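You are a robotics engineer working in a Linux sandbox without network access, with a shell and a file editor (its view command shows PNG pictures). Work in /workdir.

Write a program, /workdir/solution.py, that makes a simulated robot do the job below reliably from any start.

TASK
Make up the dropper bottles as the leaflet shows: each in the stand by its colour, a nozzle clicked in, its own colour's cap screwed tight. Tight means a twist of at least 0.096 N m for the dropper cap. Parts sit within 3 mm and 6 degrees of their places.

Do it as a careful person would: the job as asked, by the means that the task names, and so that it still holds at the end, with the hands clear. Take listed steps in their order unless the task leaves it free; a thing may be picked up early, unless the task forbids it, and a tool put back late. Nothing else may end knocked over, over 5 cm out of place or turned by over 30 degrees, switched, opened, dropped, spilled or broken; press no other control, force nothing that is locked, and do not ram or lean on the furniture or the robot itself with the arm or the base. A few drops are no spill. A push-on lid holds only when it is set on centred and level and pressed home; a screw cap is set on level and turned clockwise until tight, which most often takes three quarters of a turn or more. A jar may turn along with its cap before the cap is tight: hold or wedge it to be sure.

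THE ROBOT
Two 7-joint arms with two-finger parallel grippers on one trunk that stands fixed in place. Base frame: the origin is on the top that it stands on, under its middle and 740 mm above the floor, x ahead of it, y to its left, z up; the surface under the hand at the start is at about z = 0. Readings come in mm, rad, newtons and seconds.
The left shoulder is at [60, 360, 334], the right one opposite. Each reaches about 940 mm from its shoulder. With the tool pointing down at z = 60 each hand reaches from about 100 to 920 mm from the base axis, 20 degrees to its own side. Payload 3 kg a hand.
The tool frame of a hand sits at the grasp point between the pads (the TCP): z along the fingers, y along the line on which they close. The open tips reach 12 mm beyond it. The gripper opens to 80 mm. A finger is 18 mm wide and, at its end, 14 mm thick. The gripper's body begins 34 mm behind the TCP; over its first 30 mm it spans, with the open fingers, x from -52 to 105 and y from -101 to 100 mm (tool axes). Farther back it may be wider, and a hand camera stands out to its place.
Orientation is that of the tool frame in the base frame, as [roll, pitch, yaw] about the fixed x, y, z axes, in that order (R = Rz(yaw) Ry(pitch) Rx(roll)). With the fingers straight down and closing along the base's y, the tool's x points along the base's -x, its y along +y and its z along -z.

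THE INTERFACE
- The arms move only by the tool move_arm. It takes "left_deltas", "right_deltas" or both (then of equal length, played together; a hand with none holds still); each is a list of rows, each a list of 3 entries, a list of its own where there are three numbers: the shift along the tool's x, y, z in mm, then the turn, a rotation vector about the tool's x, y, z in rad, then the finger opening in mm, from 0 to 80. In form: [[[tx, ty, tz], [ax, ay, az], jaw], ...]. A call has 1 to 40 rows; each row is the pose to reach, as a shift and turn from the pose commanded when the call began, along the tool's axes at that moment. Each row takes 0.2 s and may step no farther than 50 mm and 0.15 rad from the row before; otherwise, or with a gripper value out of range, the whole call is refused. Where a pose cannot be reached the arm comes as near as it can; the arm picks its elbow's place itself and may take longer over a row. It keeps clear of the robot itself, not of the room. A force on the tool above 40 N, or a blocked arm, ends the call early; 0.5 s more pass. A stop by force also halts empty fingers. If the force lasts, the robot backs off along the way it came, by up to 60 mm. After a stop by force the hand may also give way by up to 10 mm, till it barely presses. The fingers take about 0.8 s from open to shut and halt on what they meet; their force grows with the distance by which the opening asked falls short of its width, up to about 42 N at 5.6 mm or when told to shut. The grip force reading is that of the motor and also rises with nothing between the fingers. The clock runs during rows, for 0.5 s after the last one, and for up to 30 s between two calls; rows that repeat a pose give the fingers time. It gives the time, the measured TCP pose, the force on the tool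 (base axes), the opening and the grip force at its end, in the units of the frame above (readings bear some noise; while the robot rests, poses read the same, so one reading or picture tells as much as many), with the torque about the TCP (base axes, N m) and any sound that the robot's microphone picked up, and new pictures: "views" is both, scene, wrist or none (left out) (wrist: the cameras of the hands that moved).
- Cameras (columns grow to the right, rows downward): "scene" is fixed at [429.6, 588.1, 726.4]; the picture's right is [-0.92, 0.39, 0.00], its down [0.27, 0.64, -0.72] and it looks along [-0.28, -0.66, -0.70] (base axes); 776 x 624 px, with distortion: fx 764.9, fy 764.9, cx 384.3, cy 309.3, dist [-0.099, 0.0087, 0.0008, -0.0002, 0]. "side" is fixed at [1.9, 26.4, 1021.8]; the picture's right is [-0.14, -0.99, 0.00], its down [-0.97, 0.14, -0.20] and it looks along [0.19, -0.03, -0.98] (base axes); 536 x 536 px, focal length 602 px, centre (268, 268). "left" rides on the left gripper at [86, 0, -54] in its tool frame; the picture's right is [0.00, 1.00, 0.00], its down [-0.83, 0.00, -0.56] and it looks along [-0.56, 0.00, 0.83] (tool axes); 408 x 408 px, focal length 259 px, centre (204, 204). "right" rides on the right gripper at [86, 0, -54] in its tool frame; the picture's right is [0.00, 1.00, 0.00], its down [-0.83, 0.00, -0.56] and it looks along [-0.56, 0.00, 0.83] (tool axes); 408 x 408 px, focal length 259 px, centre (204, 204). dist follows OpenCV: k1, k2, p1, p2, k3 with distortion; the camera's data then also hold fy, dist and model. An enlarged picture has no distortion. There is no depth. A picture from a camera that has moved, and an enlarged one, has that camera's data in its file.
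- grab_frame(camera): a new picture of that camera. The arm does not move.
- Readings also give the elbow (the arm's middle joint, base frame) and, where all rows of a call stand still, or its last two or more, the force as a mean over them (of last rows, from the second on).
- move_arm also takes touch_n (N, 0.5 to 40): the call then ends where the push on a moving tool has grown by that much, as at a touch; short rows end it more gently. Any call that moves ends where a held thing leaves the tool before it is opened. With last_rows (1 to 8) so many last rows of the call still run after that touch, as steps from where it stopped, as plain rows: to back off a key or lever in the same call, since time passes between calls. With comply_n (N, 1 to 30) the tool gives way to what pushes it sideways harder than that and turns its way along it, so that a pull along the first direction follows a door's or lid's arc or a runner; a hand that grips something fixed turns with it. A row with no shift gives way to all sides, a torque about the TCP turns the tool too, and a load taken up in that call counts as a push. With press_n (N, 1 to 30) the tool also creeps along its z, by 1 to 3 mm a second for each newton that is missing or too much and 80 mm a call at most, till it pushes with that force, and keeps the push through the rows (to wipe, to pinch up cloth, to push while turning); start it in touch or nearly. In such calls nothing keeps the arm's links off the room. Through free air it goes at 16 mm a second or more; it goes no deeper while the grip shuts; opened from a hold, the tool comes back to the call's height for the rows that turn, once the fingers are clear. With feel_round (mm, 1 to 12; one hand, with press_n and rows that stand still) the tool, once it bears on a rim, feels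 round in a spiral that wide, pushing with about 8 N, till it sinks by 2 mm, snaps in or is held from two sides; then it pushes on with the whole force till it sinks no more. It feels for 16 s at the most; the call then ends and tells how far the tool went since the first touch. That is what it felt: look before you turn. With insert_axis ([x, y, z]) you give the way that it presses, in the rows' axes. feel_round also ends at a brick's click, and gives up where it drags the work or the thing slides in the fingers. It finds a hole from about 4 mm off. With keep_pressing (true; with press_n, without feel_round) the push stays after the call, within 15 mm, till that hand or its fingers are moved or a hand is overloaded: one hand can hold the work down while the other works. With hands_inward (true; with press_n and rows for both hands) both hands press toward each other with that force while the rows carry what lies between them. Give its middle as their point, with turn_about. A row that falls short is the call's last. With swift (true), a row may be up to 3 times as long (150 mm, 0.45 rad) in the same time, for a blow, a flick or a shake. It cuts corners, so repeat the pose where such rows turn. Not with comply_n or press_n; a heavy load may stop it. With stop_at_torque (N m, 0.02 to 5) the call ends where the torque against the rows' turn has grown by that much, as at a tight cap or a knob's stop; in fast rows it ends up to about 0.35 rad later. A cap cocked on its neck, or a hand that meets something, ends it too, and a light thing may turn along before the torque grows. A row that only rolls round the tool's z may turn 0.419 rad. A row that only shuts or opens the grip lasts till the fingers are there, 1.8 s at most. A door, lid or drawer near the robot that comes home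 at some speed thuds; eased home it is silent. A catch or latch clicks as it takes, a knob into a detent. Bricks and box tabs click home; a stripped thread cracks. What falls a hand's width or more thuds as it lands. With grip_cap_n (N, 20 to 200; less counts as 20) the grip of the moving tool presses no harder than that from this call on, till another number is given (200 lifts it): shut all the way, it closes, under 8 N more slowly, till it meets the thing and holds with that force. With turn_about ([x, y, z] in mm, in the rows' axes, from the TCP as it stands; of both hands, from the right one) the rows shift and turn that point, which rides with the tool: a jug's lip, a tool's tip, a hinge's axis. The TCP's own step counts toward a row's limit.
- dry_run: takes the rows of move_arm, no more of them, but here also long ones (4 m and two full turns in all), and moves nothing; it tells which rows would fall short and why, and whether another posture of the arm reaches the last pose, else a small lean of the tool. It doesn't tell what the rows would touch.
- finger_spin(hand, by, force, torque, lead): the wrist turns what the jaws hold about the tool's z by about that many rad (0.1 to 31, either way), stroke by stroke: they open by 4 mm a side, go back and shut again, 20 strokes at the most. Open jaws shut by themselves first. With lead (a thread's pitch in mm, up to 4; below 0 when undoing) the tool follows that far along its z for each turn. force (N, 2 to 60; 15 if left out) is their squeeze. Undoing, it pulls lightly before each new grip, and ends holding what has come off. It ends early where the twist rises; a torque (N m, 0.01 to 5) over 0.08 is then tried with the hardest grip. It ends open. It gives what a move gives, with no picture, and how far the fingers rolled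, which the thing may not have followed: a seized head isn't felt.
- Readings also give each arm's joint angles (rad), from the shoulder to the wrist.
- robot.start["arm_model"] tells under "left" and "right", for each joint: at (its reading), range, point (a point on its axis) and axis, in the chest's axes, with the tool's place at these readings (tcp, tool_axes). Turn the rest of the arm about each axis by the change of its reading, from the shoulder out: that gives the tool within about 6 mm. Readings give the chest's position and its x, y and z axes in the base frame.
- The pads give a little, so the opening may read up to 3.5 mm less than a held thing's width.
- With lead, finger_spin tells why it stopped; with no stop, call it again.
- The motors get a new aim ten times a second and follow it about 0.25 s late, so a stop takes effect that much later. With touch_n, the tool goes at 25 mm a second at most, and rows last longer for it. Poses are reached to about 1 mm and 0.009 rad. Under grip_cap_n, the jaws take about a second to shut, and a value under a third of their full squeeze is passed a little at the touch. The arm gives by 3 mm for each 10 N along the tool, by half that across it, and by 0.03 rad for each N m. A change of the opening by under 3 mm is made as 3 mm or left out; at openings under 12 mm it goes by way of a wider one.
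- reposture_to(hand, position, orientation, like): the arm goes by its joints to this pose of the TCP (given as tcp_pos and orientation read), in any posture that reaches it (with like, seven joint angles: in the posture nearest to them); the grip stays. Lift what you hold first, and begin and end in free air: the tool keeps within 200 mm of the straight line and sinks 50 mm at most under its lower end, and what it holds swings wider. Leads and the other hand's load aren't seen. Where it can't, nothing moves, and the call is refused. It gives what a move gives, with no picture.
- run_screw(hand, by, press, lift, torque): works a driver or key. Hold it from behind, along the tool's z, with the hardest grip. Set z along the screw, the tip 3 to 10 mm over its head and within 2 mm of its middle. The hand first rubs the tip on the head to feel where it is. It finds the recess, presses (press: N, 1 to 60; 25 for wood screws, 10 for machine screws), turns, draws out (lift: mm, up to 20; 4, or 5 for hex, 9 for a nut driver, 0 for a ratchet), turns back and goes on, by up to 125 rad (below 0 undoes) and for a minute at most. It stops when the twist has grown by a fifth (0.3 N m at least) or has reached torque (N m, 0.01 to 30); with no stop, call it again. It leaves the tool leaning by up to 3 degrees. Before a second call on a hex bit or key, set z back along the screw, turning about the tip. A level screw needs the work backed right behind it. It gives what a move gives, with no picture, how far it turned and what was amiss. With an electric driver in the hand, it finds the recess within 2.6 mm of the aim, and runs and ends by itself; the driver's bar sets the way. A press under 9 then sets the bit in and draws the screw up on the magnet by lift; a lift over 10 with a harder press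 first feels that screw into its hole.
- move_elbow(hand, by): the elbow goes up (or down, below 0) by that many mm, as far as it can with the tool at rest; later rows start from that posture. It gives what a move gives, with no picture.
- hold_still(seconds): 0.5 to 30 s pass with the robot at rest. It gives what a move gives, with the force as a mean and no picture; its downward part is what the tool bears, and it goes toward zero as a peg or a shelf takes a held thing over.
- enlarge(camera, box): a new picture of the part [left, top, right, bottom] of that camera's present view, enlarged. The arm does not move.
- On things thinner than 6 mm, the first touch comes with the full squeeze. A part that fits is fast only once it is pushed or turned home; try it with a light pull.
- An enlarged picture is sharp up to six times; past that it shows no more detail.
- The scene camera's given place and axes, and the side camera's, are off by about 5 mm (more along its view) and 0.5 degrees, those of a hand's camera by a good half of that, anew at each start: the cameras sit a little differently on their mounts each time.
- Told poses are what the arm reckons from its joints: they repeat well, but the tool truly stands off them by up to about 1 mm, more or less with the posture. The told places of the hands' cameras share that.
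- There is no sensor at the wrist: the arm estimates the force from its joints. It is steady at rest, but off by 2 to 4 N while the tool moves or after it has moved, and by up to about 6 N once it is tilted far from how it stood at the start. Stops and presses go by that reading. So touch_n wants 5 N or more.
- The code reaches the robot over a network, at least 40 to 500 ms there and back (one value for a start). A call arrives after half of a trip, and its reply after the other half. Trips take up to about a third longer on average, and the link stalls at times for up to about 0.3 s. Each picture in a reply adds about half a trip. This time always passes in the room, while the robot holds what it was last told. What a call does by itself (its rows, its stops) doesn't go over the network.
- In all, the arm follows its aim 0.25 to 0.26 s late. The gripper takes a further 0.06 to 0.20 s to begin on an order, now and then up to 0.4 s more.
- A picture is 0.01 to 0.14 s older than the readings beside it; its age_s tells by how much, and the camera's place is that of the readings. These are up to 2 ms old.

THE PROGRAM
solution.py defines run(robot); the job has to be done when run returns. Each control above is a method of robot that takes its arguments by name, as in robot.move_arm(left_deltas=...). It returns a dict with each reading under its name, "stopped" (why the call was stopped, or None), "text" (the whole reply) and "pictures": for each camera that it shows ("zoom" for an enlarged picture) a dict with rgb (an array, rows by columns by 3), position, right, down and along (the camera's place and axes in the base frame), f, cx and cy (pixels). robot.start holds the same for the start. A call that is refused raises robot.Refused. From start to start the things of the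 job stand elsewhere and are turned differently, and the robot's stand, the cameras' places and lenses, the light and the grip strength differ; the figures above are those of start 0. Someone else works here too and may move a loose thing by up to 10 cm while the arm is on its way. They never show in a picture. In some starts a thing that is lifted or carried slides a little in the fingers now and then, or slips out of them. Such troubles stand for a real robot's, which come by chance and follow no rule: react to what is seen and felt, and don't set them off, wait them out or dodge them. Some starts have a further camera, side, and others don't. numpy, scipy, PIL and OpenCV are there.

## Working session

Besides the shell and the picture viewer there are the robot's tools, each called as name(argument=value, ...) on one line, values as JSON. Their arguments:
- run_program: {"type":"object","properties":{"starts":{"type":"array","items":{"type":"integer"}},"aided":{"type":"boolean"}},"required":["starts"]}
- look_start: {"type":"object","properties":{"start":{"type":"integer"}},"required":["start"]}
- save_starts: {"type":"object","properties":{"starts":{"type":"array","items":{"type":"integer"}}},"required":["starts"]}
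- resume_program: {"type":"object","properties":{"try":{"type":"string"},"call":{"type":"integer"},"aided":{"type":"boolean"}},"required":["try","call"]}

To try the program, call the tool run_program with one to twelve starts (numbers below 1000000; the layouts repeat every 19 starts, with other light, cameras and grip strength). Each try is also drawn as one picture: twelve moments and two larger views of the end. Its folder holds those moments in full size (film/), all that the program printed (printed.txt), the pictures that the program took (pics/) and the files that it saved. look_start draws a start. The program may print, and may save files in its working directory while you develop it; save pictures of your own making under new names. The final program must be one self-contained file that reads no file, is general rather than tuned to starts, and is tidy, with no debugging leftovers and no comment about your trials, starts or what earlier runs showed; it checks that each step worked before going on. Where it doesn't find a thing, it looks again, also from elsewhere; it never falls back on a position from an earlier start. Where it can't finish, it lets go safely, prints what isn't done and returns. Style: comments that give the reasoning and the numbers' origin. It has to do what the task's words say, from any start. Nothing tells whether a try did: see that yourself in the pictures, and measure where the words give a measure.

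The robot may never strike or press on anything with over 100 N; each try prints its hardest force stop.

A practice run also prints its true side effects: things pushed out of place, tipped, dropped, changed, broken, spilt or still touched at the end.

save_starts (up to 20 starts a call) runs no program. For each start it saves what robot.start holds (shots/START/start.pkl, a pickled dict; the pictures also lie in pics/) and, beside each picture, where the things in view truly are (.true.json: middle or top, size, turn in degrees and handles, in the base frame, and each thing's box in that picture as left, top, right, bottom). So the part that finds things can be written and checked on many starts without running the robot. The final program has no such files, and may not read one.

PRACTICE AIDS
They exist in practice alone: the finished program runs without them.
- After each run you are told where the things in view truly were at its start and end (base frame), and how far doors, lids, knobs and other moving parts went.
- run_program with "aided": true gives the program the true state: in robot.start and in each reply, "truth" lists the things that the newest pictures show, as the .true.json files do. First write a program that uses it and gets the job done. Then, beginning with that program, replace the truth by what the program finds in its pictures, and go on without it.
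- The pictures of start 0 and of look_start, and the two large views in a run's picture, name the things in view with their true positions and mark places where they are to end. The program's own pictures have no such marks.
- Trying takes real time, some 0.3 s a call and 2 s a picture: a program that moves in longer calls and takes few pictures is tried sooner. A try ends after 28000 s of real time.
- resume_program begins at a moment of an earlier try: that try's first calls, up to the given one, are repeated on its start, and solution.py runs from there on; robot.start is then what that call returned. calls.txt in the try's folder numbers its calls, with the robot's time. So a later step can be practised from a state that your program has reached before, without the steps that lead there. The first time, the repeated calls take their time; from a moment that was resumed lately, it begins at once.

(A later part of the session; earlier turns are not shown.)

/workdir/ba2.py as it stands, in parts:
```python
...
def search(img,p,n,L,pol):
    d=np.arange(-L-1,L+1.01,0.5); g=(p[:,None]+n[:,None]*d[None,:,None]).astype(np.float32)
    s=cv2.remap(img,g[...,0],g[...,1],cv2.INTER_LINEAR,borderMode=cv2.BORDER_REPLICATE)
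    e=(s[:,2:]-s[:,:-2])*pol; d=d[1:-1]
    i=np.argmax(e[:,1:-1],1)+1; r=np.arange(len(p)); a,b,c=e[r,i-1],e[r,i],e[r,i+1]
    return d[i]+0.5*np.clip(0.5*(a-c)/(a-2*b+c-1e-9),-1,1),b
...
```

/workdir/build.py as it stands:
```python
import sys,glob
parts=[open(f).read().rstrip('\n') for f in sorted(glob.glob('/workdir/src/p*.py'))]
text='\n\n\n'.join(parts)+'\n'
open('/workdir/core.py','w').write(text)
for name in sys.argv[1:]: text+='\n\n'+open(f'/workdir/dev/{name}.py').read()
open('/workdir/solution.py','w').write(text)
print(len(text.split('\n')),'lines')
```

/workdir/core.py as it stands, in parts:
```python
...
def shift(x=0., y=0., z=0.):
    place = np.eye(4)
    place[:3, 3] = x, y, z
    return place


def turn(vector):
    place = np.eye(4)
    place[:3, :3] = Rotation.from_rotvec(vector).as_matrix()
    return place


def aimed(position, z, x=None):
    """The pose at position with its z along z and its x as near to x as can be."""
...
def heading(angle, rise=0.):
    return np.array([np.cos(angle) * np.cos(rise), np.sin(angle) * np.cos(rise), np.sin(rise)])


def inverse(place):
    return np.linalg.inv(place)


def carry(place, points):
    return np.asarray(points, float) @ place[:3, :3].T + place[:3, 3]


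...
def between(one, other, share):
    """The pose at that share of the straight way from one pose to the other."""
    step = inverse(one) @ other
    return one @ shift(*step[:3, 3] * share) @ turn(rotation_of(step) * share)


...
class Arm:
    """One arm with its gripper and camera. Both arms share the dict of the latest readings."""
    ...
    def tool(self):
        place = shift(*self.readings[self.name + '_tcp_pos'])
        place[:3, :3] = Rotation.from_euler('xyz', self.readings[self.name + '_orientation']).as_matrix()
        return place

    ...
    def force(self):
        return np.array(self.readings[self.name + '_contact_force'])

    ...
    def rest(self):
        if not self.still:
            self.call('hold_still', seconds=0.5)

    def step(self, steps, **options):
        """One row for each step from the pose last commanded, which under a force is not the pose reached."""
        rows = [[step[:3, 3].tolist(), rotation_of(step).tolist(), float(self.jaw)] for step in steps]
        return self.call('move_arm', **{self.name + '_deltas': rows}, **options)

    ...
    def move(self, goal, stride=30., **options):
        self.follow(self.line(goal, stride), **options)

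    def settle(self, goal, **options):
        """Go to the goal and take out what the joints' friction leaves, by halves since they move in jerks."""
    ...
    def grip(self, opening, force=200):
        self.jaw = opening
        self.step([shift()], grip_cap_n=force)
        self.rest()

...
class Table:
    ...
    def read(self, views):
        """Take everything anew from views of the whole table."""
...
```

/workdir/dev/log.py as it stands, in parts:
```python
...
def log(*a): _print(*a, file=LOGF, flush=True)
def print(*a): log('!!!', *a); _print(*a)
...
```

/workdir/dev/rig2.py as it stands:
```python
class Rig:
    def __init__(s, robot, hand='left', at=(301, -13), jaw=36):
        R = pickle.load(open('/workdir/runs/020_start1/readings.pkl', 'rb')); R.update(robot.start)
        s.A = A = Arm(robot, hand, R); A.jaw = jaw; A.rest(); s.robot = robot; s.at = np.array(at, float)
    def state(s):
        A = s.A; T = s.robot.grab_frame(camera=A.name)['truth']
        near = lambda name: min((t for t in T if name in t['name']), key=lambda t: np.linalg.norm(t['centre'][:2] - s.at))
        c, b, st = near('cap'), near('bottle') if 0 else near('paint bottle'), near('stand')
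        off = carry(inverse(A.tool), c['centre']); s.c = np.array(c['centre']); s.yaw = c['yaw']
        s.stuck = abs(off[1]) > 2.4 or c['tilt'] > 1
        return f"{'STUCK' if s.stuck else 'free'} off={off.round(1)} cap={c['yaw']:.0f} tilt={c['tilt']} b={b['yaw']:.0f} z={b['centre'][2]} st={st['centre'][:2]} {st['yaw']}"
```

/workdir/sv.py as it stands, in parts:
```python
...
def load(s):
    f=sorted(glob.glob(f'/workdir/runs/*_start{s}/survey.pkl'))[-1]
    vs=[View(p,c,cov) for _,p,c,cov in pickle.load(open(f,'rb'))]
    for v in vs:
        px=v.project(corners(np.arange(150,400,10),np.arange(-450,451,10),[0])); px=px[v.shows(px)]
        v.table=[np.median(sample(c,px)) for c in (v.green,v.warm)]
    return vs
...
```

```bash
cd /workdir && grep -h "centre" runs/027_start1/log.txt | grep -o "dropper cap[^}]*" | head -2; cat >> dev/rig2.py <<'E'
    def phase(s):
        A = s.A; return (np.degrees(np.arctan2(A.tool[1, 0], A.tool[0, 0])) - s.yaw)
    def release(s, T, order):
        A = s.A
        for name in order:
            y = np.sign(carry(inverse(A.tool), s.c)[1]); gap = (A.opening - 26)/2
            K = A.tool @ shift(0, -y*gap); A.move(K, 4)
            if name[0] == 'x': A.move(K @ shift(float(name[1:])), 4); A.move(K @ shift(float(name[1:]), y*gap), 4)
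            if name[0] == 'r':
                c = shift(0, y*(gap + 13)); E = K @ c @ turn(Z*float(name[1:])) @ inverse(c); A.move(E, 8); A.move(E @ shift(0, y*gap), 4)
            if name[0] == 't':
                E = K @ turn(Y*float(name[1:])); A.move(E, 8); A.move(E @ shift(0, y*gap), 4)
            A.move(T, 6); t = s.state(); log('RECOVER', name, t)
            if not s.stuck: return True
        return False
E
cat > dev/e1.py <<'E'
def run(robot):
    s = Rig(robot, jaw=40); A = s.A; s.state(); rng = np.random.default_rng(1)
    T0 = aimed((300.8, -12.6, 104.3), -Z, A.tool[:3, 0]); order = ['r.3', 'x10', 't.15', 'r-.3', 'x-10']
    for k in range(70):
        T = T0 @ turn(Z*rng.uniform(0, .6)); A.move(T, 20); s.state(); p0 = s.phase()
        f = (20, 200)[k % 2]; A.grip(0, f); w = A.opening; A.grip(36); t = s.state()
        log('TRIAL', f, f'{p0 % 360:.0f} {s.phase() % 360:.0f}', w, t if s.stuck else '')
        if s.stuck:
            if not s.release(T, order + order): return
            order = order[1:] + order[:1]
E
python build.py log rig2 e1
```

```text
dropper cap', 'centre': [301.0, -12.0, 91.0], 'size': [26.0, 26.0, 43.0], 'yaw': -105.0, 'tilt': 0, 'foot_top_z': [69.0, 112.0]
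dropper cap', 'centre': [141.0, -183.0, 13.0], 'size': [26.0, 26.0, 43.0], 'yaw': 129.0, 'tilt': 90, 'foot_top_z': [0.0, 26.0]
1949 lines
```

resume_program(try="020_start1", call=664, aided=true)

```text
start 1: the program ran to its end; ended at 898 s after 134 calls; force stops 0; side effects: none; picture: runs/029_start1/film.png
truly, at the start (base frame, mm): bottle stand middle [350.0, 29.0, 13.0], turned 48.0 degrees; paint bottle middle [245.0, 188.0, 39.0], turned -118.0 degrees; paint bottle middle [421.0, 212.0, 39.0], turned 36.0 degrees; paint bottle middle [121.0, 53.0, 39.0], turned 84.0 degrees; dropper nozzle middle [203.0, -149.0, 6.0], turned -25.0 degrees; dropper cap middle [411.0, -350.0, 13.0], turned -57.0 degrees; dropper nozzle middle [296.0, -118.0, 6.0], turned -177.0 degrees; dropper cap middle [141.0, -183.0, 13.0], turned 129.0 degrees; dropper nozzle middle [413.0, -217.0, 6.0], turned 133.0 degrees; dropper cap middle [222.0, -266.0, 13.0], turned -81.0 degrees; dropper leaflet middle [587.0, -85.0, 133.0], turned -85.0 degrees; box lid middle [595.0, 460.0, 147.0], turned -90.0 degrees; paint pot middle [630.0, -470.0, 44.0], turned -93.0 degrees; nozzle holder middle [330.0, -175.0, 8.0], turned -90.0 degrees; paint pot middle [580.0, -560.0, 44.0], turned -66.0 degrees; storage box middle [595.0, 460.0, 76.0], turned -90.0 degrees
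truly, at the end (base frame, mm): bottle stand middle [340.0, 30.0, 13.0], turned 45.0 degrees; paint bottle middle [288.0, -8.0, 43.0], turned -46.0 degrees; paint bottle middle [334.0, 37.0, 43.0], turned 45.0 degrees; paint bottle middle [379.0, 82.0, 43.0], turned 135.0 degrees; dropper nozzle middle [334.0, 37.0, 92.0], turned 164.0 degrees; dropper cap middle [288.0, -8.0, 91.0], turned -126.0 degrees; dropper cap middle [141.0, -183.0, 13.0], turned 129.0 degrees; dropper nozzle middle [379.0, 82.0, 92.0], turned -60.0 degrees; dropper cap middle [222.0, -278.0, 13.0], turned 55.0 degrees; nozzle holder middle [330.0, -175.0, 8.0], turned -90.0 degrees; dropper leaflet middle [587.0, -85.0, 133.0], turned -85.0 degrees
```

```bash
cd /workdir && grep -h "TRIAL\|RECOVER\|Error" runs/029_start1/log.txt | cut -c1-120 | sed 's/TRIAL //' | awk '{if (NF<=4) printf "%s | ", $0; else print "\n" $0}'
```

```text
20 285 285 25.1 STUCK off=[-0.2 -4.3 12.7] cap=-105 tilt=3 b=-42 z=44.0 st=[350.0, 28.0] 48.0

RECOVER r.3 free off=[-0.7  0.1 13.2] cap=-122 tilt=0 b=-42 z=43.0 st=[350.0, 28.0] 48.0
200 287 285 25.1  | 20 313 313 25.3  | 200 285 285 25.1  | 20 307 307 25.8  | 200 303 303 26.0  | 20 289 290 25.5  | 200 304 304 26.0  | 20 299 299 26.0  | 200 317 316 25.3  | 
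20 291 291 25.3 STUCK off=[ 0.6  5.5 12.5] cap=-119 tilt=4 b=-42 z=44.0 st=[350.0, 28.0] 48.0

RECOVER x10 STUCK off=[ 1.6  5.5 13. ] cap=-120 tilt=3 b=-44 z=44.0 st=[344.0, 30.0] 45.0

RECOVER t.15 STUCK off=[ 1.1  5.3 13.4] cap=-119 tilt=5 b=-45 z=45.0 st=[340.0, 30.0] 45.0

RECOVER r-.3 STUCK off=[ 3.3  5.6 13.8] cap=-119 tilt=8 b=-45 z=45.0 st=[340.0, 30.0] 45.0

RECOVER x-10 STUCK off=[ 7.   0.5 11.4] cap=-125 tilt=6 b=-45 z=45.0 st=[340.0, 30.0] 45.0

RECOVER r.3 STUCK off=[ 7.1  1.  11.5] cap=-125 tilt=6 b=-45 z=45.0 st=[340.0, 30.0] 45.0

RECOVER x10 STUCK off=[13.1  2.7 13.2] cap=-125 tilt=0 b=-45 z=43.0 st=[340.0, 30.0] 45.0

RECOVER t.15 STUCK off=[13.3  2.9 13.6] cap=-126 tilt=0 b=-46 z=43.0 st=[340.0, 30.0] 45.0

RECOVER r-.3 STUCK off=[13.5  3.3 13.7] cap=-126 tilt=0 b=-46 z=43.0 st=[340.0, 30.0] 45.0

RECOVER x-10 STUCK off=[13.4  3.9 13.5] cap=-126 tilt=0 b=-46 z=43.0 st=[340.0, 30.0] 45.0

RECOVER r.3 STUCK off=[13.6  3.3 13.3] cap=-126 tilt=0 b=-46 z=43.0 st=[340.0, 30.0] 45.0
```

```bash
cd /workdir && for r in 020_start1 020_start6; do echo == $r; python - <<E
import re
L=open('runs/$r/log.txt').read().split('\n'); on=False; out=''
for l in L:
    if l.startswith('SCREW'): on=True; out+='\n'+l[:40]+': '
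    elif l.startswith(('TAKE','CLEAR')): on=False
    if l.startswith('!!!') and on: out+=' '+l[:50]
    if not on: continue
    if "'grip_cap_n': 28" in l: out+=' [w'+re.search(r'w=([\d.]+)',l).group(1)
    if 'stop_at_torque' in l: out+=' n'+re.search(r'move_arm (\d+)',l).group(1)+('S' if 'grew' in l else '')+'/w'+re.search(r'w=([\d.]+)',l).group(1)
    if 'look_at_seat' in l: out+='] z'+re.search(r'at=\[.*?([-\d.]+)\s*\]',l).group(1)+'m'+re.search(r'match=([\d.]+)',l).group(1)
print(out)
E
done
```

```text
== 020_start1

SCREW t=706 real=638 left red: ] z97.59m0.85 [w25.8 n24/w25.8] z95.12m0.88 [w25.8 n23/w25.5] z93.18m0.97 [w25.8 n40/w25.5 n7/w25.5] z90.8m0.94 [w25.8 n40S/w25.8] z97.72m0.40 [w26.0 n40S/w25.8] z96.81m0.37 [w25.8 n40S/w25.8] z90.89m0.36] z95.34m0.37 !!! the red cap is not home; looking again
SCREW t=960 real=913 right yellow: ] z97.78m0.79 [w26.0 n24/w26.0] z96.92m0.86 [w26.0 n40/w26.0] z97.08m0.88 [w26.0 n40/w26.0 n40/w26.0 n10/w26.0] z97.11m0.87 [w26.0 n26/w26.0] z97.06m0.88 [w26.0 n26/w26.0] z97.05m0.87 [w26.0 n26/w26.0] z97.08m0.84 [w26.0 n26/w26.0] z97.07m0.85 [w26.0 n26/w26.0] z97.13m0.85 [w26.0 n26/w26.0] z96.97m0.85 [w26.0 n26/w26.0] z96.97m0.85 [w26.0 n26/w26.0] z97.02m0.85 [w26.0 n26/w26.0] z97.04m0.87 [w26.0 n26/w26.0] z96.97m0.87 [w26.0 n26/w26.0] z97.03m0.87 [w26.0 n26/w26.0] z96.96m0.84 [w26.0 n26/w26.0] z97.04m0.85 [w26.0 n26/w26.0] z97.01m0.83 [w26.0 n26/w26.0] z96.99m0.85 [w26.0 n26/w26.0] z96.96m0.85 [w26.0 n26/w26.0] z97.01m0.85 [w26.0 n26/w26.0] z97.m0.87 [w26.0 n26/w26.0] z97.m0.85 [w26.0 n26/w26.0] z97.04m0.87 [w26.0 n26/w26.0 !!! the yellow cap does not go down on its thread;
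SCREW t=1334 real=1179 left yellow: ] z96.8m0.94 [w26.0 n24/w26.0] z94.51m0.71 [w26.0 n24/w26.0] z92.26m0.83 [w26.0 n40/w26.0 n31/w26.0] z90.11m0.74 [w26.0 n40S/w26.0] z89.94m0.80 [w26.0 n40S/w25.8] z89.88m0.76] z89.95m0.69
SCREW t=1520 real=1342 right blue: ] z94.04m0.43 [w26.0 n31/w26.0] z97.34m0.78 !!! the right arm cannot get to its place; looking
SCREW t=1582 real=1388 right blue: ] z97.51m0.85 [w25.5 n24/w25.3] z99.29m0.46 !!! the right arm cannot get to its place; looking
== 020_start6

SCREW t=767 real=693 right yellow: ] z97.23m0.91 [w26.0 n24/w8.0] z91.93m0.67 [w25.8 n40/w25.8 n40/w25.8 n8/w25.8] z97.06m0.94 !!! the right arm cannot get to its place; looking
SCREW t=891 real=780 right yellow: ] z96.93m0.91 [w25.3 n24/w25.2] z97.66m0.56 [w25.2 n40/w25.2 n40/w25.2 n10/w25.2] z97.1m0.60 !!! the right arm cannot get to its place; looking
SCREW t=1010 real=867 left yellow: ] z95.9m0.72 [w25.7 n24/w25.7] z93.53m0.75 [w25.3 n40/w25.2 n3/w25.2] z91.32m0.79 [w25.5 n40/w25.3 n40S/w25.3] z89.74m0.64 [w26.0 n40S/w25.8] z89.98m0.38] z89.03m0.34 !!! the yellow cap is not home; looking again
SCREW t=1179 real=1024 left yellow: ] z95.2m0.27 !!! the yellow cap is not on its bottle; looking a
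SCREW t=1390 real=1179 left red: ] z97.23m0.94 [w26.0 n23S/w26.0] z95.96m0.94 [w25.3 n40/w25.3 n40S/w25.3] z94.84m0.96 [w25.3 n40S/w25.3] z93.68m0.95 [w25.8 n40S/w25.8] z93.95m0.95 [w25.8 n40/w25.7 n40/w25.7 n3/w25.7] z91.31m0.34 !!! the red cap is not on its bottle; looking agai
SCREW t=1873 real=1550 right blue: ] z97.53m0.90 [w26.0 n25/w26.0] z97.5m0.78 [w26.0 n26/w26.0] z97.35m0.79 [w26.0 n26/w26.0] z97.36m0.79 [w26.0 n26/w26.0] z97.35m0.81 [w26.0 n26/w26.0] z97.48m0.76 [w26.0 n26/w26.0] z97.44m0.78 [w26.0 n26/w26.0] z97.37m0.76 [w26.0 n26/w26.0] z97.41m0.78 [w26.0 n26/w26.0] z97.44m0.79 [w26.0 n26/w26.0] z97.45m0.82 [w26.0 n26/w26.0] z97.31m0.78 [w26.0 n26/w26.0] z97.46m0.81 [w26.0 n26/w26.0] z97.44m0.80 [w26.0 n26/w26.0] z97.49m0.79 [w26.0 n26/w26.0] z97.46m0.81 [w26.0 n26/w26.0] z97.43m0.81 [w26.0 n26/w26.0] z97.28m0.79 [w26.0 n26/w26.0] z97.35m0.80 [w25.7 n26/w25.7] z90.62m0.46 !!! the right arm was stopped: stopped in row 1 (r
SCREW t=2170 real=1790 left blue: ] z105.27m0.26 !!! the blue cap is not on its bottle; looking aga
SCREW t=2234 real=1854 left blue: ] z105.59m0.24 !!! the blue cap is not on its bottle; looking aga
SCREW t=2307 real=1901 left blue: ] z104.92m0.27 !!! the blue cap is not on its bottle; looking aga
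```

```bash
cd /workdir && cat > dev/rig2.py <<'E'
class Rig:
    def __init__(s, robot, hand='left', at=(301, -13), jaw=36):
        R = pickle.load(open('/workdir/runs/020_start1/readings.pkl', 'rb')); R.update(robot.start)
        s.A = A = Arm(robot, hand, R); A.jaw = jaw; A.rest(); s.robot = robot; s.at = np.array(at, float); s.st0 = None
    def state(s):
        A = s.A; T = s.robot.grab_frame(camera=A.name)['truth']
        near = lambda name: min((t for t in T if name in t['name']), key=lambda t: np.linalg.norm(t['centre'][:2] - s.at))
        c, b, st = near('cap'), near('paint bottle'), near('stand')
        off = carry(inverse(A.tool), c['centre']); s.c = np.array(c['centre']); s.yaw = c['yaw']; s.off = off
        s.stuck = c['tilt'] > 1
        if not s.stuck and np.linalg.norm(s.c[:2] - s.at) > 1.3: s.at = s.c[:2]
        return f"{'STUCK' if s.stuck else 'free'} off={off[:2].round(1)} cap={c['yaw']:.0f} tilt={c['tilt']} b={b['yaw']:.0f} z={b['centre'][2]} st={st['centre'][:2]} {st['yaw']}"
    def phase(s):
        A = s.A; return (np.degrees(np.arctan2(A.tool[1, 0], A.tool[0, 0])) - s.yaw + 15) % 30 - 15
    def peel(s, slide, roll):
        A = s.A; side = np.sign(s.off[1]); gap = (A.opening - 26)/2; F = []
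        a = shift(0, -side*gap); b = shift(z=6) @ a; c = shift(side*slide) @ turn(Z*roll) @ b; d = c @ shift(0, side*(gap + 1))
        last = shift()
        for goal, n in ((a, 2), (b, 3), (c, 8), (d, 3), (shift(z=6), 4), (shift(), 2)):
            r = A.step([inverse(last) @ between(last, goal, (k + 1)/n) for k in range(n)]); last = goal
            F.append(f'{np.hypot(*A.force[:2]):.0f}/{A.force[2]:.0f}/{r[A.name + "_moment"][2]:.1f}')
            if r['stopped']: F.append('STOP'); break
        t = s.state(); log('RECOVER', slide, roll, ' '.join(F), t)
        return not s.stuck
    def provoke(s, rng, force):
        A = s.A
        for k in range(25):
            s.state(); want = np.radians(s.yaw + 300 + rng.choice([-1, 1])*rng.uniform(5, 12)); now = np.arctan2(A.tool[1, 0], A.tool[0, 0])
            want = now + (want - now + np.pi/12) % (np.pi/6) - np.pi/12
            A.move(aimed((*s.at, s.c[2] + 13.5), -Z, heading(want)), 20); p = s.phase()
            A.grip(0, force); w = A.opening; A.grip(36); t = s.state()
            log('TRIAL', f'{p:.0f}', w, t if s.stuck else '')
            if s.stuck: return True
E
cat > dev/e1.py <<'E'
def run(robot):
    s = Rig(robot, at=(300.6, -12.4)); A = s.A; log('RECOVER start', s.state()); rng = np.random.default_rng(2)
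    for k in range(7):
        if not any(s.peel(sl, 0) for sl in (11, -11, 14, -14)): return
        if not s.provoke(rng, 36): return
E
python build.py log rig2 e1
cat > show.sh <<'E'
grep -h "TRIAL\|RECOVER\|Error" runs/$1*/log.txt | cut -c1-${2:-170} | sed 's/TRIAL //' | awk '{if (NF<=4) printf "%s | ", $0; else print "\n" $0}' | grep .
E
```

```text
1951 lines
```

resume_program(try="026_start1", call=779, aided=true)

```text
start 1: the program ran to its end; ended at 962 s after 65 calls; force stops 0; side effects: dropper red cap is still touched; picture: runs/030_start1/film.png
truly, at the start (base frame, mm): bottle stand middle [350.0, 29.0, 13.0], turned 48.0 degrees; paint bottle middle [245.0, 188.0, 39.0], turned -118.0 degrees; paint bottle middle [421.0, 212.0, 39.0], turned 36.0 degrees; paint bottle middle [121.0, 53.0, 39.0], turned 84.0 degrees; dropper nozzle middle [203.0, -149.0, 6.0], turned -25.0 degrees; dropper cap middle [411.0, -350.0, 13.0], turned -57.0 degrees; dropper nozzle middle [296.0, -118.0, 6.0], turned -177.0 degrees; dropper cap middle [141.0, -183.0, 13.0], turned 129.0 degrees; dropper nozzle middle [413.0, -217.0, 6.0], turned 133.0 degrees; dropper cap middle [222.0, -266.0, 13.0], turned -81.0 degrees; dropper leaflet middle [587.0, -85.0, 133.0], turned -85.0 degrees; box lid middle [595.0, 460.0, 147.0], turned -90.0 degrees; paint pot middle [630.0, -470.0, 44.0], turned -93.0 degrees; nozzle holder middle [330.0, -175.0, 8.0], turned -90.0 degrees; paint pot middle [580.0, -560.0, 44.0], turned -66.0 degrees; storage box middle [595.0, 460.0, 76.0], turned -90.0 degrees
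truly, at the end (base frame, mm): bottle stand middle [350.0, 28.0, 13.0], turned 48.0 degrees; paint bottle middle [299.0, -12.0, 44.0], turned -42.0 degrees; paint bottle middle [343.0, 35.0, 43.0], turned 48.0 degrees; paint bottle middle [385.0, 82.0, 43.0], turned 138.0 degrees; dropper nozzle middle [343.0, 35.0, 92.0], turned 168.0 degrees; dropper cap middle [297.0, -9.0, 92.0], turned -104.0 degrees; dropper cap middle [141.0, -183.0, 13.0], turned 129.0 degrees; dropper nozzle middle [385.0, 82.0, 92.0], turned -56.0 degrees; dropper cap middle [222.0, -278.0, 13.0], turned 55.0 degrees; nozzle holder middle [330.0, -175.0, 8.0], turned -90.0 degrees; dropper leaflet middle [587.0, -85.0, 133.0], turned -85.0 degrees
```

```bash
cd /workdir && sh show.sh 030
```

```text
RECOVER start STUCK off=[ 0.1 -3.3] cap=-105 tilt=3 b=-42 z=44.0 st=[350.0, 29.0] 48.0
RECOVER 11 0 2/2/0.0 2/14/0.1 14/17/-0.0 9/16/-0.0 1/14/0.1 2/1/0.0 STUCK off=[ 0.3 -3.8] cap=-105 tilt=3 b=-42 z=44.0 st=[350.0, 29.0] 48.0
RECOVER -11 0 2/-0/0.1 2/14/0.1 4/12/0.1 5/14/0.1 4/14/0.1 3/0/0.1 STUCK off=[ 0.  -3.2] cap=-105 tilt=3 b=-42 z=44.0 st=[350.0, 28.0] 48.0
RECOVER 14 0 2/0/0.1 2/14/0.1 2/2/0.3 2/0/0.1 1/0/0.1 1/-1/-0.0 free off=[ 1.9 -0.4] cap=-103 tilt=0 b=-42 z=43.0 st=[350.0, 29.0] 48.0
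7 25.8  | 
-11 25.3 STUCK off=[-0.8  4.2] cap=-104 tilt=4 b=-42 z=44.0 st=[350.0, 29.0] 48.0
RECOVER 11 0 3/0/0.0 4/14/0.0 16/14/-0.1 15/14/0.1 3/15/0.1 2/2/0.1 STUCK off=[-0.3  4.5] cap=-104 tilt=4 b=-42 z=44.0 st=[350.0, 28.0] 48.0
RECOVER -11 0 3/0/0.1 4/14/0.1 17/16/0.1 14/15/0.1 3/14/0.2 3/1/0.1 STUCK off=[-0.5  4.3] cap=-104 tilt=4 b=-42 z=44.0 st=[350.0, 28.0] 48.0
RECOVER 14 0 3/-0/0.1 3/14/0.1 17/16/-0.0 15/15/0.1 3/14/0.2 2/-0/0.2 STUCK off=[-1.   4.1] cap=-103 tilt=4 b=-42 z=44.0 st=[349.0, 28.0] 48.0
RECOVER -14 0 2/-1/0.2 2/13/0.1 17/16/0.2 14/13/0.1 1/13/0.1 1/1/0.1 STUCK off=[-0.4  4. ] cap=-104 tilt=4 b=-42 z=44.0 st=[350.0, 28.0] 48.0
```

```bash
cd /workdir && ls runs/026_start1/pics | tail -4; ls runs/020_start1/*cap*.jpg | head -20; python - <<'E'
import cv2,glob,numpy as np
fs=sorted(glob.glob('/workdir/runs/020_start1/fit*_cap.jpg'))
print(len(fs))
ims=[cv2.resize(cv2.imread(f),(408,408)) for f in (fs[2],fs[5],fs[7])]
cv2.imwrite('/tmp/a.png',np.hstack(ims))
E
```

```text
822_zoom.json
822_zoom.png
836_zoom.json
836_zoom.png
runs/020_start1/fit006_rest_cap.jpg
runs/020_start1/fit007_rest_cap.jpg
runs/020_start1/fit008_rest_cap.jpg
runs/020_start1/fit009_rest_cap.jpg
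runs/020_start1/fit056_rest_cap.jpg
runs/020_start1/fit057_rest_cap.jpg
runs/020_start1/fit058_rest_cap.jpg
runs/020_start1/fit059_held_cap.jpg
runs/020_start1/fit060_held_cap.jpg
runs/020_start1/fit061_held_cap.jpg
runs/020_start1/fit062_held_cap.jpg
runs/020_start1/fit064_seat_cap.jpg
runs/020_start1/fit065_seat_cap.jpg
runs/020_start1/fit066_seat_cap.jpg
runs/020_start1/fit067_seat_cap.jpg
runs/020_start1/fit068_seat_cap.jpg
runs/020_start1/fit069_seat_cap.jpg
runs/020_start1/fit070_seat_cap.jpg
runs/020_start1/fit071_seat_cap.jpg
runs/020_start1/fit072_rest_cap.jpg
72
```

View /tmp/a.png

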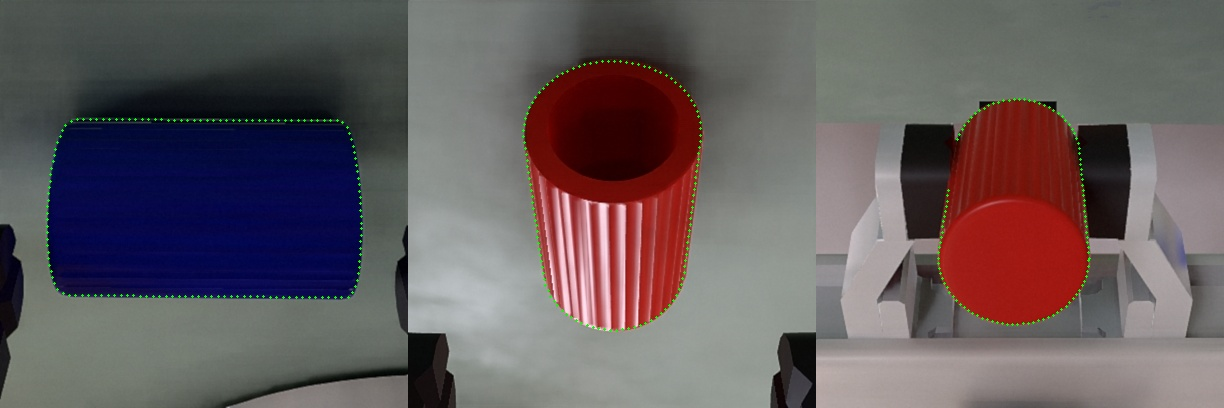

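```bash
cd /workdir && cat > dev/e1.py <<'E'
def run(robot):
    s = Rig(robot, at=(300.6, -12.4), jaw=40); A = s.A; s.state(); rng = np.random.default_rng(2)
    for x in (0, .7, -.7, 1.4, -1.4, 2.1, -2.1, 2.8, -2.8):
        for ph in (0, 3, -3):
            want = np.radians(s.yaw + 300 + ph); now = np.arctan2(A.tool[1, 0], A.tool[0, 0])
            want = now + (want - now + np.pi/12) % (np.pi/6) - np.pi/12
            A.settle(aimed((*s.at, s.c[2] + 13.5), -Z, heading(want)) @ shift(x)); p = s.phase()
            A.grip(0, 34); w = A.opening; A.grip(36); t = s.state()
            log('TRIAL', x, f'{p:.0f}', w, t if s.stuck else '')
            if s.stuck and not any(s.peel(sl, 0) for sl in (12, -12, 17, -17, 21, -21)): return
    for k in range(8):
        if not s.provoke(rng, 20): return
        if not any(s.peel(sl, 0) for sl in (12, -12, 17, -17, 21, -21)): return
E
sed -i 's/shift(z=6)/shift(z=8)/g' dev/rig2.py; python build.py log rig2 e1
```

```text
1959 lines
```

resume_program(try="020_start1", call=664, aided=true)

```text
start 1: the program ran to its end; ended at 1421 s after 678 calls; force stops 0; side effects: none; picture: runs/031_start1/film.png
truly, at the start (base frame, mm): bottle stand middle [350.0, 29.0, 13.0], turned 48.0 degrees; paint bottle middle [245.0, 188.0, 39.0], turned -118.0 degrees; paint bottle middle [421.0, 212.0, 39.0], turned 36.0 degrees; paint bottle middle [121.0, 53.0, 39.0], turned 84.0 degrees; dropper nozzle middle [203.0, -149.0, 6.0], turned -25.0 degrees; dropper cap middle [411.0, -350.0, 13.0], turned -57.0 degrees; dropper nozzle middle [296.0, -118.0, 6.0], turned -177.0 degrees; dropper cap middle [141.0, -183.0, 13.0], turned 129.0 degrees; dropper nozzle middle [413.0, -217.0, 6.0], turned 133.0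 degrees; dropper cap middle [222.0, -266.0, 13.0], turned -81.0 degrees; dropper leaflet middle [587.0, -85.0, 133.0], turned -85.0 degrees; box lid middle [595.0, 460.0, 147.0], turned -90.0 degrees; paint pot middle [630.0, -470.0, 44.0], turned -93.0 degrees; nozzle holder middle [330.0, -175.0, 8.0], turned -90.0 degrees; paint pot middle [580.0, -560.0, 44.0], turned -66.0 degrees; storage box middle [595.0, 460.0, 76.0], turned -90.0 degrees
truly, at the end (base frame, mm): bottle stand middle [347.0, 29.0, 13.0], turned 50.0 degrees; paint bottle middle [298.0, -13.0, 43.0], turned -40.0 degrees; paint bottle middle [340.0, 35.0, 43.0], turned 50.0 degrees; paint bottle middle [380.0, 84.0, 43.0], turned 140.0 degrees; dropper nozzle middle [340.0, 35.0, 92.0], turned 170.0 degrees; dropper cap middle [298.0, -13.0, 91.0], turned -104.0 degrees; dropper cap middle [141.0, -183.0, 13.0], turned 129.0 degrees; dropper nozzle middle [380.0, 84.0, 92.0], turned -55.0 degrees; dropper cap middle [222.0, -278.0, 13.0], turned 55.0 degrees; nozzle holder middle [330.0, -175.0, 8.0], turned -90.0 degrees; dropper leaflet middle [587.0, -85.0, 133.0], turned -85.0 degrees
```

```bash
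cd /workdir && sh show.sh 031 125
```

```text
0 -0 26.0  | 0 3 26.0  | 0 -3 26.0  | 0.7 -0 26.0  | 0.7 3 26.0  | 0.7 -3 26.0  | 
-0.7 -0 25.8 STUCK off=[0.9 4.4] cap=-105 tilt=3 b=-42 z=44.0 st=[350.0, 28.0] 48.0
RECOVER 12 0 3/1/0.1 6/21/0.1 11/20/-0.0 7/21/-0.0 4/20/-0.0 2/2/0.1 STUCK off=[0.6 4.3] cap=-104 tilt=3 b=-42 z=44.0 st=[350
RECOVER -12 0 2/0/0.1 5/20/0.1 16/25/0.0 10/22/0.0 2/18/0.1 2/0/0.1 STUCK off=[0.5 4.2] cap=-105 tilt=4 b=-42 z=44.0 st=[350.
RECOVER 17 0 3/0/0.1 5/20/0.1 11/22/0.0 2/0/0.2 2/0/0.1 1/-1/-0.1 STUCK off=[9.9 1. ] cap=-104 tilt=7 b=-42 z=45.0 st=[350.0,
RECOVER -17 0 1/-1/0.0 1/0/0.2 2/0/0.1 1/0/0.1 1/1/-0.0 2/0/-0.1 free off=[ 0.1 -0.7] cap=-104 tilt=0 b=-42 z=43.0 st=[350.0,
-0.7 3 26.0  | -0.7 -3 26.0  | 1.4 0 26.0  | 1.4 3 26.0  | 1.4 -3 26.0  | -1.4 0 26.0  | -1.4 3 26.0  | -1.4 -3 26.0  | 2.1 -0 26.0  | 2.1 3 26.0  | 2.1 -3 26.0  | 
-2.1 -0 25.5 STUCK off=[ 2.4 -4.6] cap=-105 tilt=3 b=-42 z=44.0 st=[350.0, 28.0] 48.0
RECOVER 12 0 1/-1/0.2 2/15/0.1 12/20/0.0 10/20/0.0 2/17/0.1 2/-0/0.1 STUCK off=[ 3.  -3.6] cap=-104 tilt=3 b=-42 z=44.0 st=[3
RECOVER -12 0 1/-0/0.1 2/16/0.2 8/16/0.2 9/16/0.2 2/16/0.1 2/0/0.1 STUCK off=[ 2.8 -3.9] cap=-105 tilt=3 b=-42 z=44.0 st=[350
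RECOVER 17 0 3/-1/0.2 2/16/0.2 14/20/0.1 12/20/0.1 1/-1/0.1 2/-1/-0.0 STUCK off=[-6.4 -2.6] cap=-104 tilt=7 b=-42 z=45.0 st=[
RECOVER -17 0 1/-0/0.1 1/0/0.2 1/-1/0.1 2/-1/0.1 3/-1/0.1 2/-2/0.0 free off=[ 3.7 -0.7] cap=-105 tilt=0 b=-42 z=43.0 st=[351.
-2.1 3 25.8  | -2.1 -3 26.0  | 
2.8 -0 25.5 STUCK off=[-2.2  4.4] cap=-105 tilt=3 b=-42 z=44.0 st=[351.0, 28.0] 48.0
RECOVER 12 0 2/-1/0.2 4/16/0.2 11/18/-0.0 8/16/0.0 2/17/0.0 1/-1/0.0 STUCK off=[-2.3  4.3] cap=-104 tilt=3 b=-42 z=44.0 st=[3
RECOVER -12 0 1/-2/0.1 3/16/0.1 13/22/0.0 9/19/0.0 2/18/0.1 2/0/0.2 STUCK off=[-2.1  3.8] cap=-105 tilt=3 b=-42 z=44.0 st=[35
RECOVER 17 0 1/-1/0.1 3/16/0.2 2/-1/0.1 2/-1/0.1 1/-1/0.1 1/-2/-0.0 STUCK off=[ 6.2 -1. ] cap=-104 tilt=6 b=-42 z=45.0 st=[35
RECOVER -17 0 2/-2/0.1 2/1/0.3 1/-1/0.1 1/-1/0.0 1/-1/0.1 0/-1/0.0 free off=[-3.1 -0.7] cap=-104 tilt=0 b=-42 z=43.0 st=[350.
2.8 3 26.0  | 2.8 -3 26.0  | -2.8 0 26.0  | -2.8 3 26.0  | -2.8 -3 26.0  | 7 25.8  | 
-11 25.3 STUCK off=[ 0.  -4.1] cap=-104 tilt=3 b=-42 z=44.0 st=[350.0, 28.0] 48.0
RECOVER 12 0 1/-0/0.1 2/18/0.1 17/19/0.1 18/20/0.2 1/18/0.1 1/1/0.1 STUCK off=[-0.1 -4.2] cap=-103 tilt=3 b=-42 z=44.0 st=[35
RECOVER -12 0 1/2/0.1 1/18/0.1 14/19/0.1 13/17/0.1 1/18/0.2 1/0/0.1 STUCK off=[-0.2 -4.4] cap=-103 tilt=3 b=-42 z=44.0 st=[35
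RECOVER 17 0 1/2/0.1 1/19/0.1 17/12/-0.0 19/20/0.0 1/18/0.1 2/1/0.1 STUCK off=[-0.1 -4.4] cap=-103 tilt=3 b=-42 z=44.0 st=[35
RECOVER -17 0 2/2/0.1 2/17/0.1 19/20/0.1 16/21/0.1 3/18/0.1 2/2/0.0 STUCK off=[ 0.5 -3.9] cap=-103 tilt=3 b=-40 z=44.0 st=[34
RECOVER 21 0 3/1/0.1 3/18/0.0 4/-0/0.0 3/-0/0.1 0/-0/0.1 2/-1/-0.1 free off=[ 3.  -0.4] cap=-103 tilt=0 b=-40 z=43.0 st=[347.
-9 25.8  | -10 25.5  | 5 26.0  | -7 25.8  | 
-9 25.5 STUCK off=[0.8 4.6] cap=-103 tilt=3 b=-40 z=44.0 st=[347.0, 29.0] 50.0
RECOVER 12 0 2/-1/0.1 4/17/0.1 10/17/-0.0 6/18/0.2 3/17/0.2 1/1/0.2 STUCK off=[0.4 4.4] cap=-103 tilt=3 b=-40 z=44.0 st=[347.
RECOVER -12 0 3/-0/0.1 5/17/0.1 15/23/0.1 10/21/0.1 1/18/0.2 1/0/0.1 STUCK off=[0.6 5.2] cap=-103 tilt=3 b=-40 z=44.0 st=[347
RECOVER 17 0 3/-1/0.1 5/16/0.2 1/0/0.1 1/-0/0.2 2/-1/0.2 1/-1/0.1 free off=[-0.9  0.1] cap=-103 tilt=0 b=-40 z=43.0 st=[347.0
6 25.8  | 9 25.5  | -8 25.8  | 
-11 25.3 STUCK off=[0.8 4.4] cap=-104 tilt=4 b=-40 z=44.0 st=[347.0, 29.0] 50.0
RECOVER 12 0 3/0/0.2 6/21/0.2 13/18/-0.0 11/16/0.1 5/20/0.1 1/0/0.1 STUCK off=[0.5 5.1] cap=-103 tilt=4 b=-40 z=44.0 st=[347.
RECOVER -12 0 2/-0/0.2 4/20/0.1 19/24/0.2 14/21/0.1 1/18/0.1 2/0/0.1 STUCK off=[0.9 4.8] cap=-104 tilt=4 b=-40 z=44.0 st=[347
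RECOVER 17 0 2/-0/0.1 3/19/0.1 1/1/0.1 1/1/0.1 2/0/0.2 2/-1/0.0 free off=[-0.3 -1. ] cap=-104 tilt=0 b=-40 z=43.0 st=[347.0, 
9 25.5  | -6 25.8  | -7 25.8  | 11 25.5  | 11 25.5  | 12 25.5  | -9 25.8  | 6 25.8  | 6 26.0  | 11 25.3  | -10 25.5  | -9 25.5  | 8 25.8  | 9 25.5  | 11 25.3  | -11 25.5  | -9 25.8  | -9 25.8  | 10 25.5  | 9 25.8  | -7 25.8  | -5 26.0  | -10 25.5  | 11 25.5  | -11 25.5  | 
```

```bash
cd /workdir && grep -h "grew" runs/020_start1/log.txt | head -3 | cut -c1-420; grep -h "fell short\|would meet" runs/020_start*/log.txt | head -3 | cut -c1-420; grep -h "look_at_seat nozzle\|look_at_seat neck" runs/020_start*/log.txt | cut -c1-130; grep -h -A1 "^PRESS" runs/020_start1/log.txt | head -3 | cut -c1-200; grep -h "heard" runs/020_start*/log.txt | grep -o "heard[^']*" | sort | uniq -c
```

```text
      786.9 l move_arm 40 {'stop_at_torque': 0.3, 'press_n': 16} p=[301.4, -14.1, 104.0] F=[-2.9, 1.1, -0.3] Mz=0.05 w=25.8  ['stopped in row 25 (left hand): the torque grew by the amount asked; the commanded pose is now the measured one']
      811.3 l move_arm 40 {'stop_at_torque': 0.3, 'press_n': 16} p=[301.0, -14.0, 103.7] F=[-2.0, 0.2, 1.8] Mz=0.12 w=25.8  ['stopped in row 34 (left hand): the torque grew by the amount asked; the commanded pose is now the measured one']
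      828.5 l move_arm 40 {'stop_at_torque': 0.3, 'press_n': 16} p=[301.3, -13.4, 104.5] F=[-0.9, 1.9, 1.5] Mz=0.23 w=25.8  ['stopped in row 4 (left hand): the torque grew by the amount asked; the commanded pose is now the measured one']
      970.2 r move_arm 24 {'stop_at_torque': 0.3, 'press_n': 6} p=[344.9, 33.9, 110.6] F=[-0.6, 1.2, 1.5] Mz=0.01 w=26.0  ["right hand out of reach, approached as far as the arm can: row 7 (row 7: the arm would meet the robot's body; short by 0.0 mm and 0.192 rad)", 'stops so far: 1', "stopped in row 7 (right hand): the arm was blocked (arm near the robot's body); the commanded pose is now the measured one"]
      978.3 r move_arm 40 {'stop_at_torque': 0.3, 'press_n': 16} p=[344.1, 35.1, 110.3] F=[-0.4, 0.1, 0.7] Mz=-0.2 w=26.0  ["right hand out of reach, approached as far as the arm can: row 3 (row 3: the arm would meet the robot's body; short by 0.0 mm and 0.035 rad)", 'the right forearm leant on something, up to 15 N', 'stops so far: 2', "stopped in row 4 (right hand): the arm was blocked (forearm on the robot's body)
      992.2 r move_arm 40 {'stop_at_torque': 0.3, 'press_n': 16} p=[344.1, 35.1, 110.2] F=[-0.1, 0.4, -0.4] Mz=-0.19 w=26.0  ["right hand out of reach, approached as far as the arm can: row 1 (row 1: the arm would meet the robot's body; short by 0.0 mm and 0.052 rad)", 'stops so far: 2']
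   look_at_seat neck #15 match=0.91 fits=2 d=[0.5  1.09 1.03] w=[0. 0. 0.] at=[300.32 -12.08   4.93]
   look_at_seat neck #21 match=0.94 fits=2 d=[-1.82 -1.55  1.08] w=[ 0.  0. -0.] at=[341.76  33.95   4.98]
   look_at_seat neck #27 match=1.00 fits=2 d=[-0.52 -0.02  0.08] w=[ 0.  0. -0.] at=[385.54  83.1    3.98]
   look_at_seat neck #35 match=0.81 fits=1 d=[-1.08 -0.61  0.  ] w=[ 0.  0. -0.] at=[299.52 -12.78   3.9 ]
   look_at_seat nozzle #36 match=0.78 fits=2 d=[1.01 0.37 0.71] w=[ 0.  0. -0.] at=[300.54 -12.41  82.51]
   look_at_seat neck #44 match=0.81 fits=1 d=[-0.59 -0.75  0.  ] w=[ 0.  0. -0.] at=[342.74  34.72   3.9 ]
   look_at_seat nozzle #45 match=0.79 fits=2 d=[0.7  0.31 1.14] w=[ 0.  0. -0.] at=[343.45  35.03  82.94]
   look_at_seat neck #54 match=0.89 fits=1 d=[ 0.   -0.23  0.  ] w=[ 0.  0. -0.] at=[386.06  82.9    3.9 ]
   look_at_seat nozzle #55 match=0.64 fits=2 d=[-0.21  0.26  1.72] w=[ 0.  0. -0.] at=[385.85  83.16  83.52]
   look_at_seat nozzle #63 match=0.54 fits=1 d=[ 0.96 -0.4   0.  ] w=[ 0.  0. -0.] at=[301.57 -12.57  81.8 ]
   look_at_seat nozzle #79 match=0.69 fits=1 d=[-1.11  0.05  0.  ] w=[0. 0. 0.] at=[344.32  34.46  81.8 ]
   look_at_seat nozzle #119 match=0.68 fits=1 d=[-1.5  -0.17  0.  ] w=[0. 0. 0.] at=[387.14  82.13  81.8 ]
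   look_at_seat neck #6 match=0.91 fits=2 d=[-1.09 -0.57  0.55] w=[0. 0. 0.] at=[317.51  29.52   4.45]
   look_at_seat neck #12 match=0.80 fits=2 d=[-1.91 -0.94  2.01] w=[ 0.  0. -0.] at=[259.23   1.26   5.91]
   look_at_seat neck #18 match=0.90 fits=2 d=[1.33 0.41 0.71] w=[ 0.  0. -0.] at=[204.75 -24.86   4.61]
   look_at_seat neck #26 match=0.89 fits=1 d=[-0.87  2.23  0.  ] w=[ 0.  0. -0.] at=[318.41  31.36   3.9 ]
   look_at_seat nozzle #27 match=0.83 fits=2 d=[ 0.87 -0.18  0.77] w=[ 0.  0. -0.] at=[319.27  31.18  82.57]
   look_at_seat neck #35 match=0.46 fits=1 d=[ 0.64 -0.94  0.  ] w=[ 0.  0. -0.] at=[261.99   0.99   3.9 ]
   look_at_seat nozzle #36 match=0.73 fits=2 d=[1.11 0.57 0.6 ] w=[ 0.  0. -0.] at=[263.1    1.56  82.4 ]
   look_at_seat neck #44 match=0.90 fits=1 d=[0.77 1.56 0.  ] w=[ 0.  0. -0.] at=[204.18 -23.71   3.9 ]
   look_at_seat nozzle #45 match=0.81 fits=2 d=[ 0.74 -0.53  0.56] w=[ 0.  0. -0.] at=[204.93 -24.24  82.36]
   look_at_seat nozzle #53 match=0.72 fits=1 d=[1.15 0.06 0.  ] w=[ 0.  0. -0.] at=[262.5    1.99  81.8 ]
   look_at_seat nozzle #78 match=0.74 fits=1 d=[ 1.87 -1.52  0.  ] w=[0. 0. 0.] at=[324.81  20.37  81.8 ]
   look_at_seat nozzle #104 match=0.73 fits=1 d=[ 1.45 -2.31  0.  ] w=[ 0.  0. -0.] at=[204.69 -24.44  81.8 ]
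PRESS t=372 real=340 right
      373.1 r move_arm 1  p=[300.2, -14.0, 108.8] F=[0.6, -0.1, 1.1] Mz=0.05 w=10.8  
--
      6 heard: snap
      3 heard: thud
```

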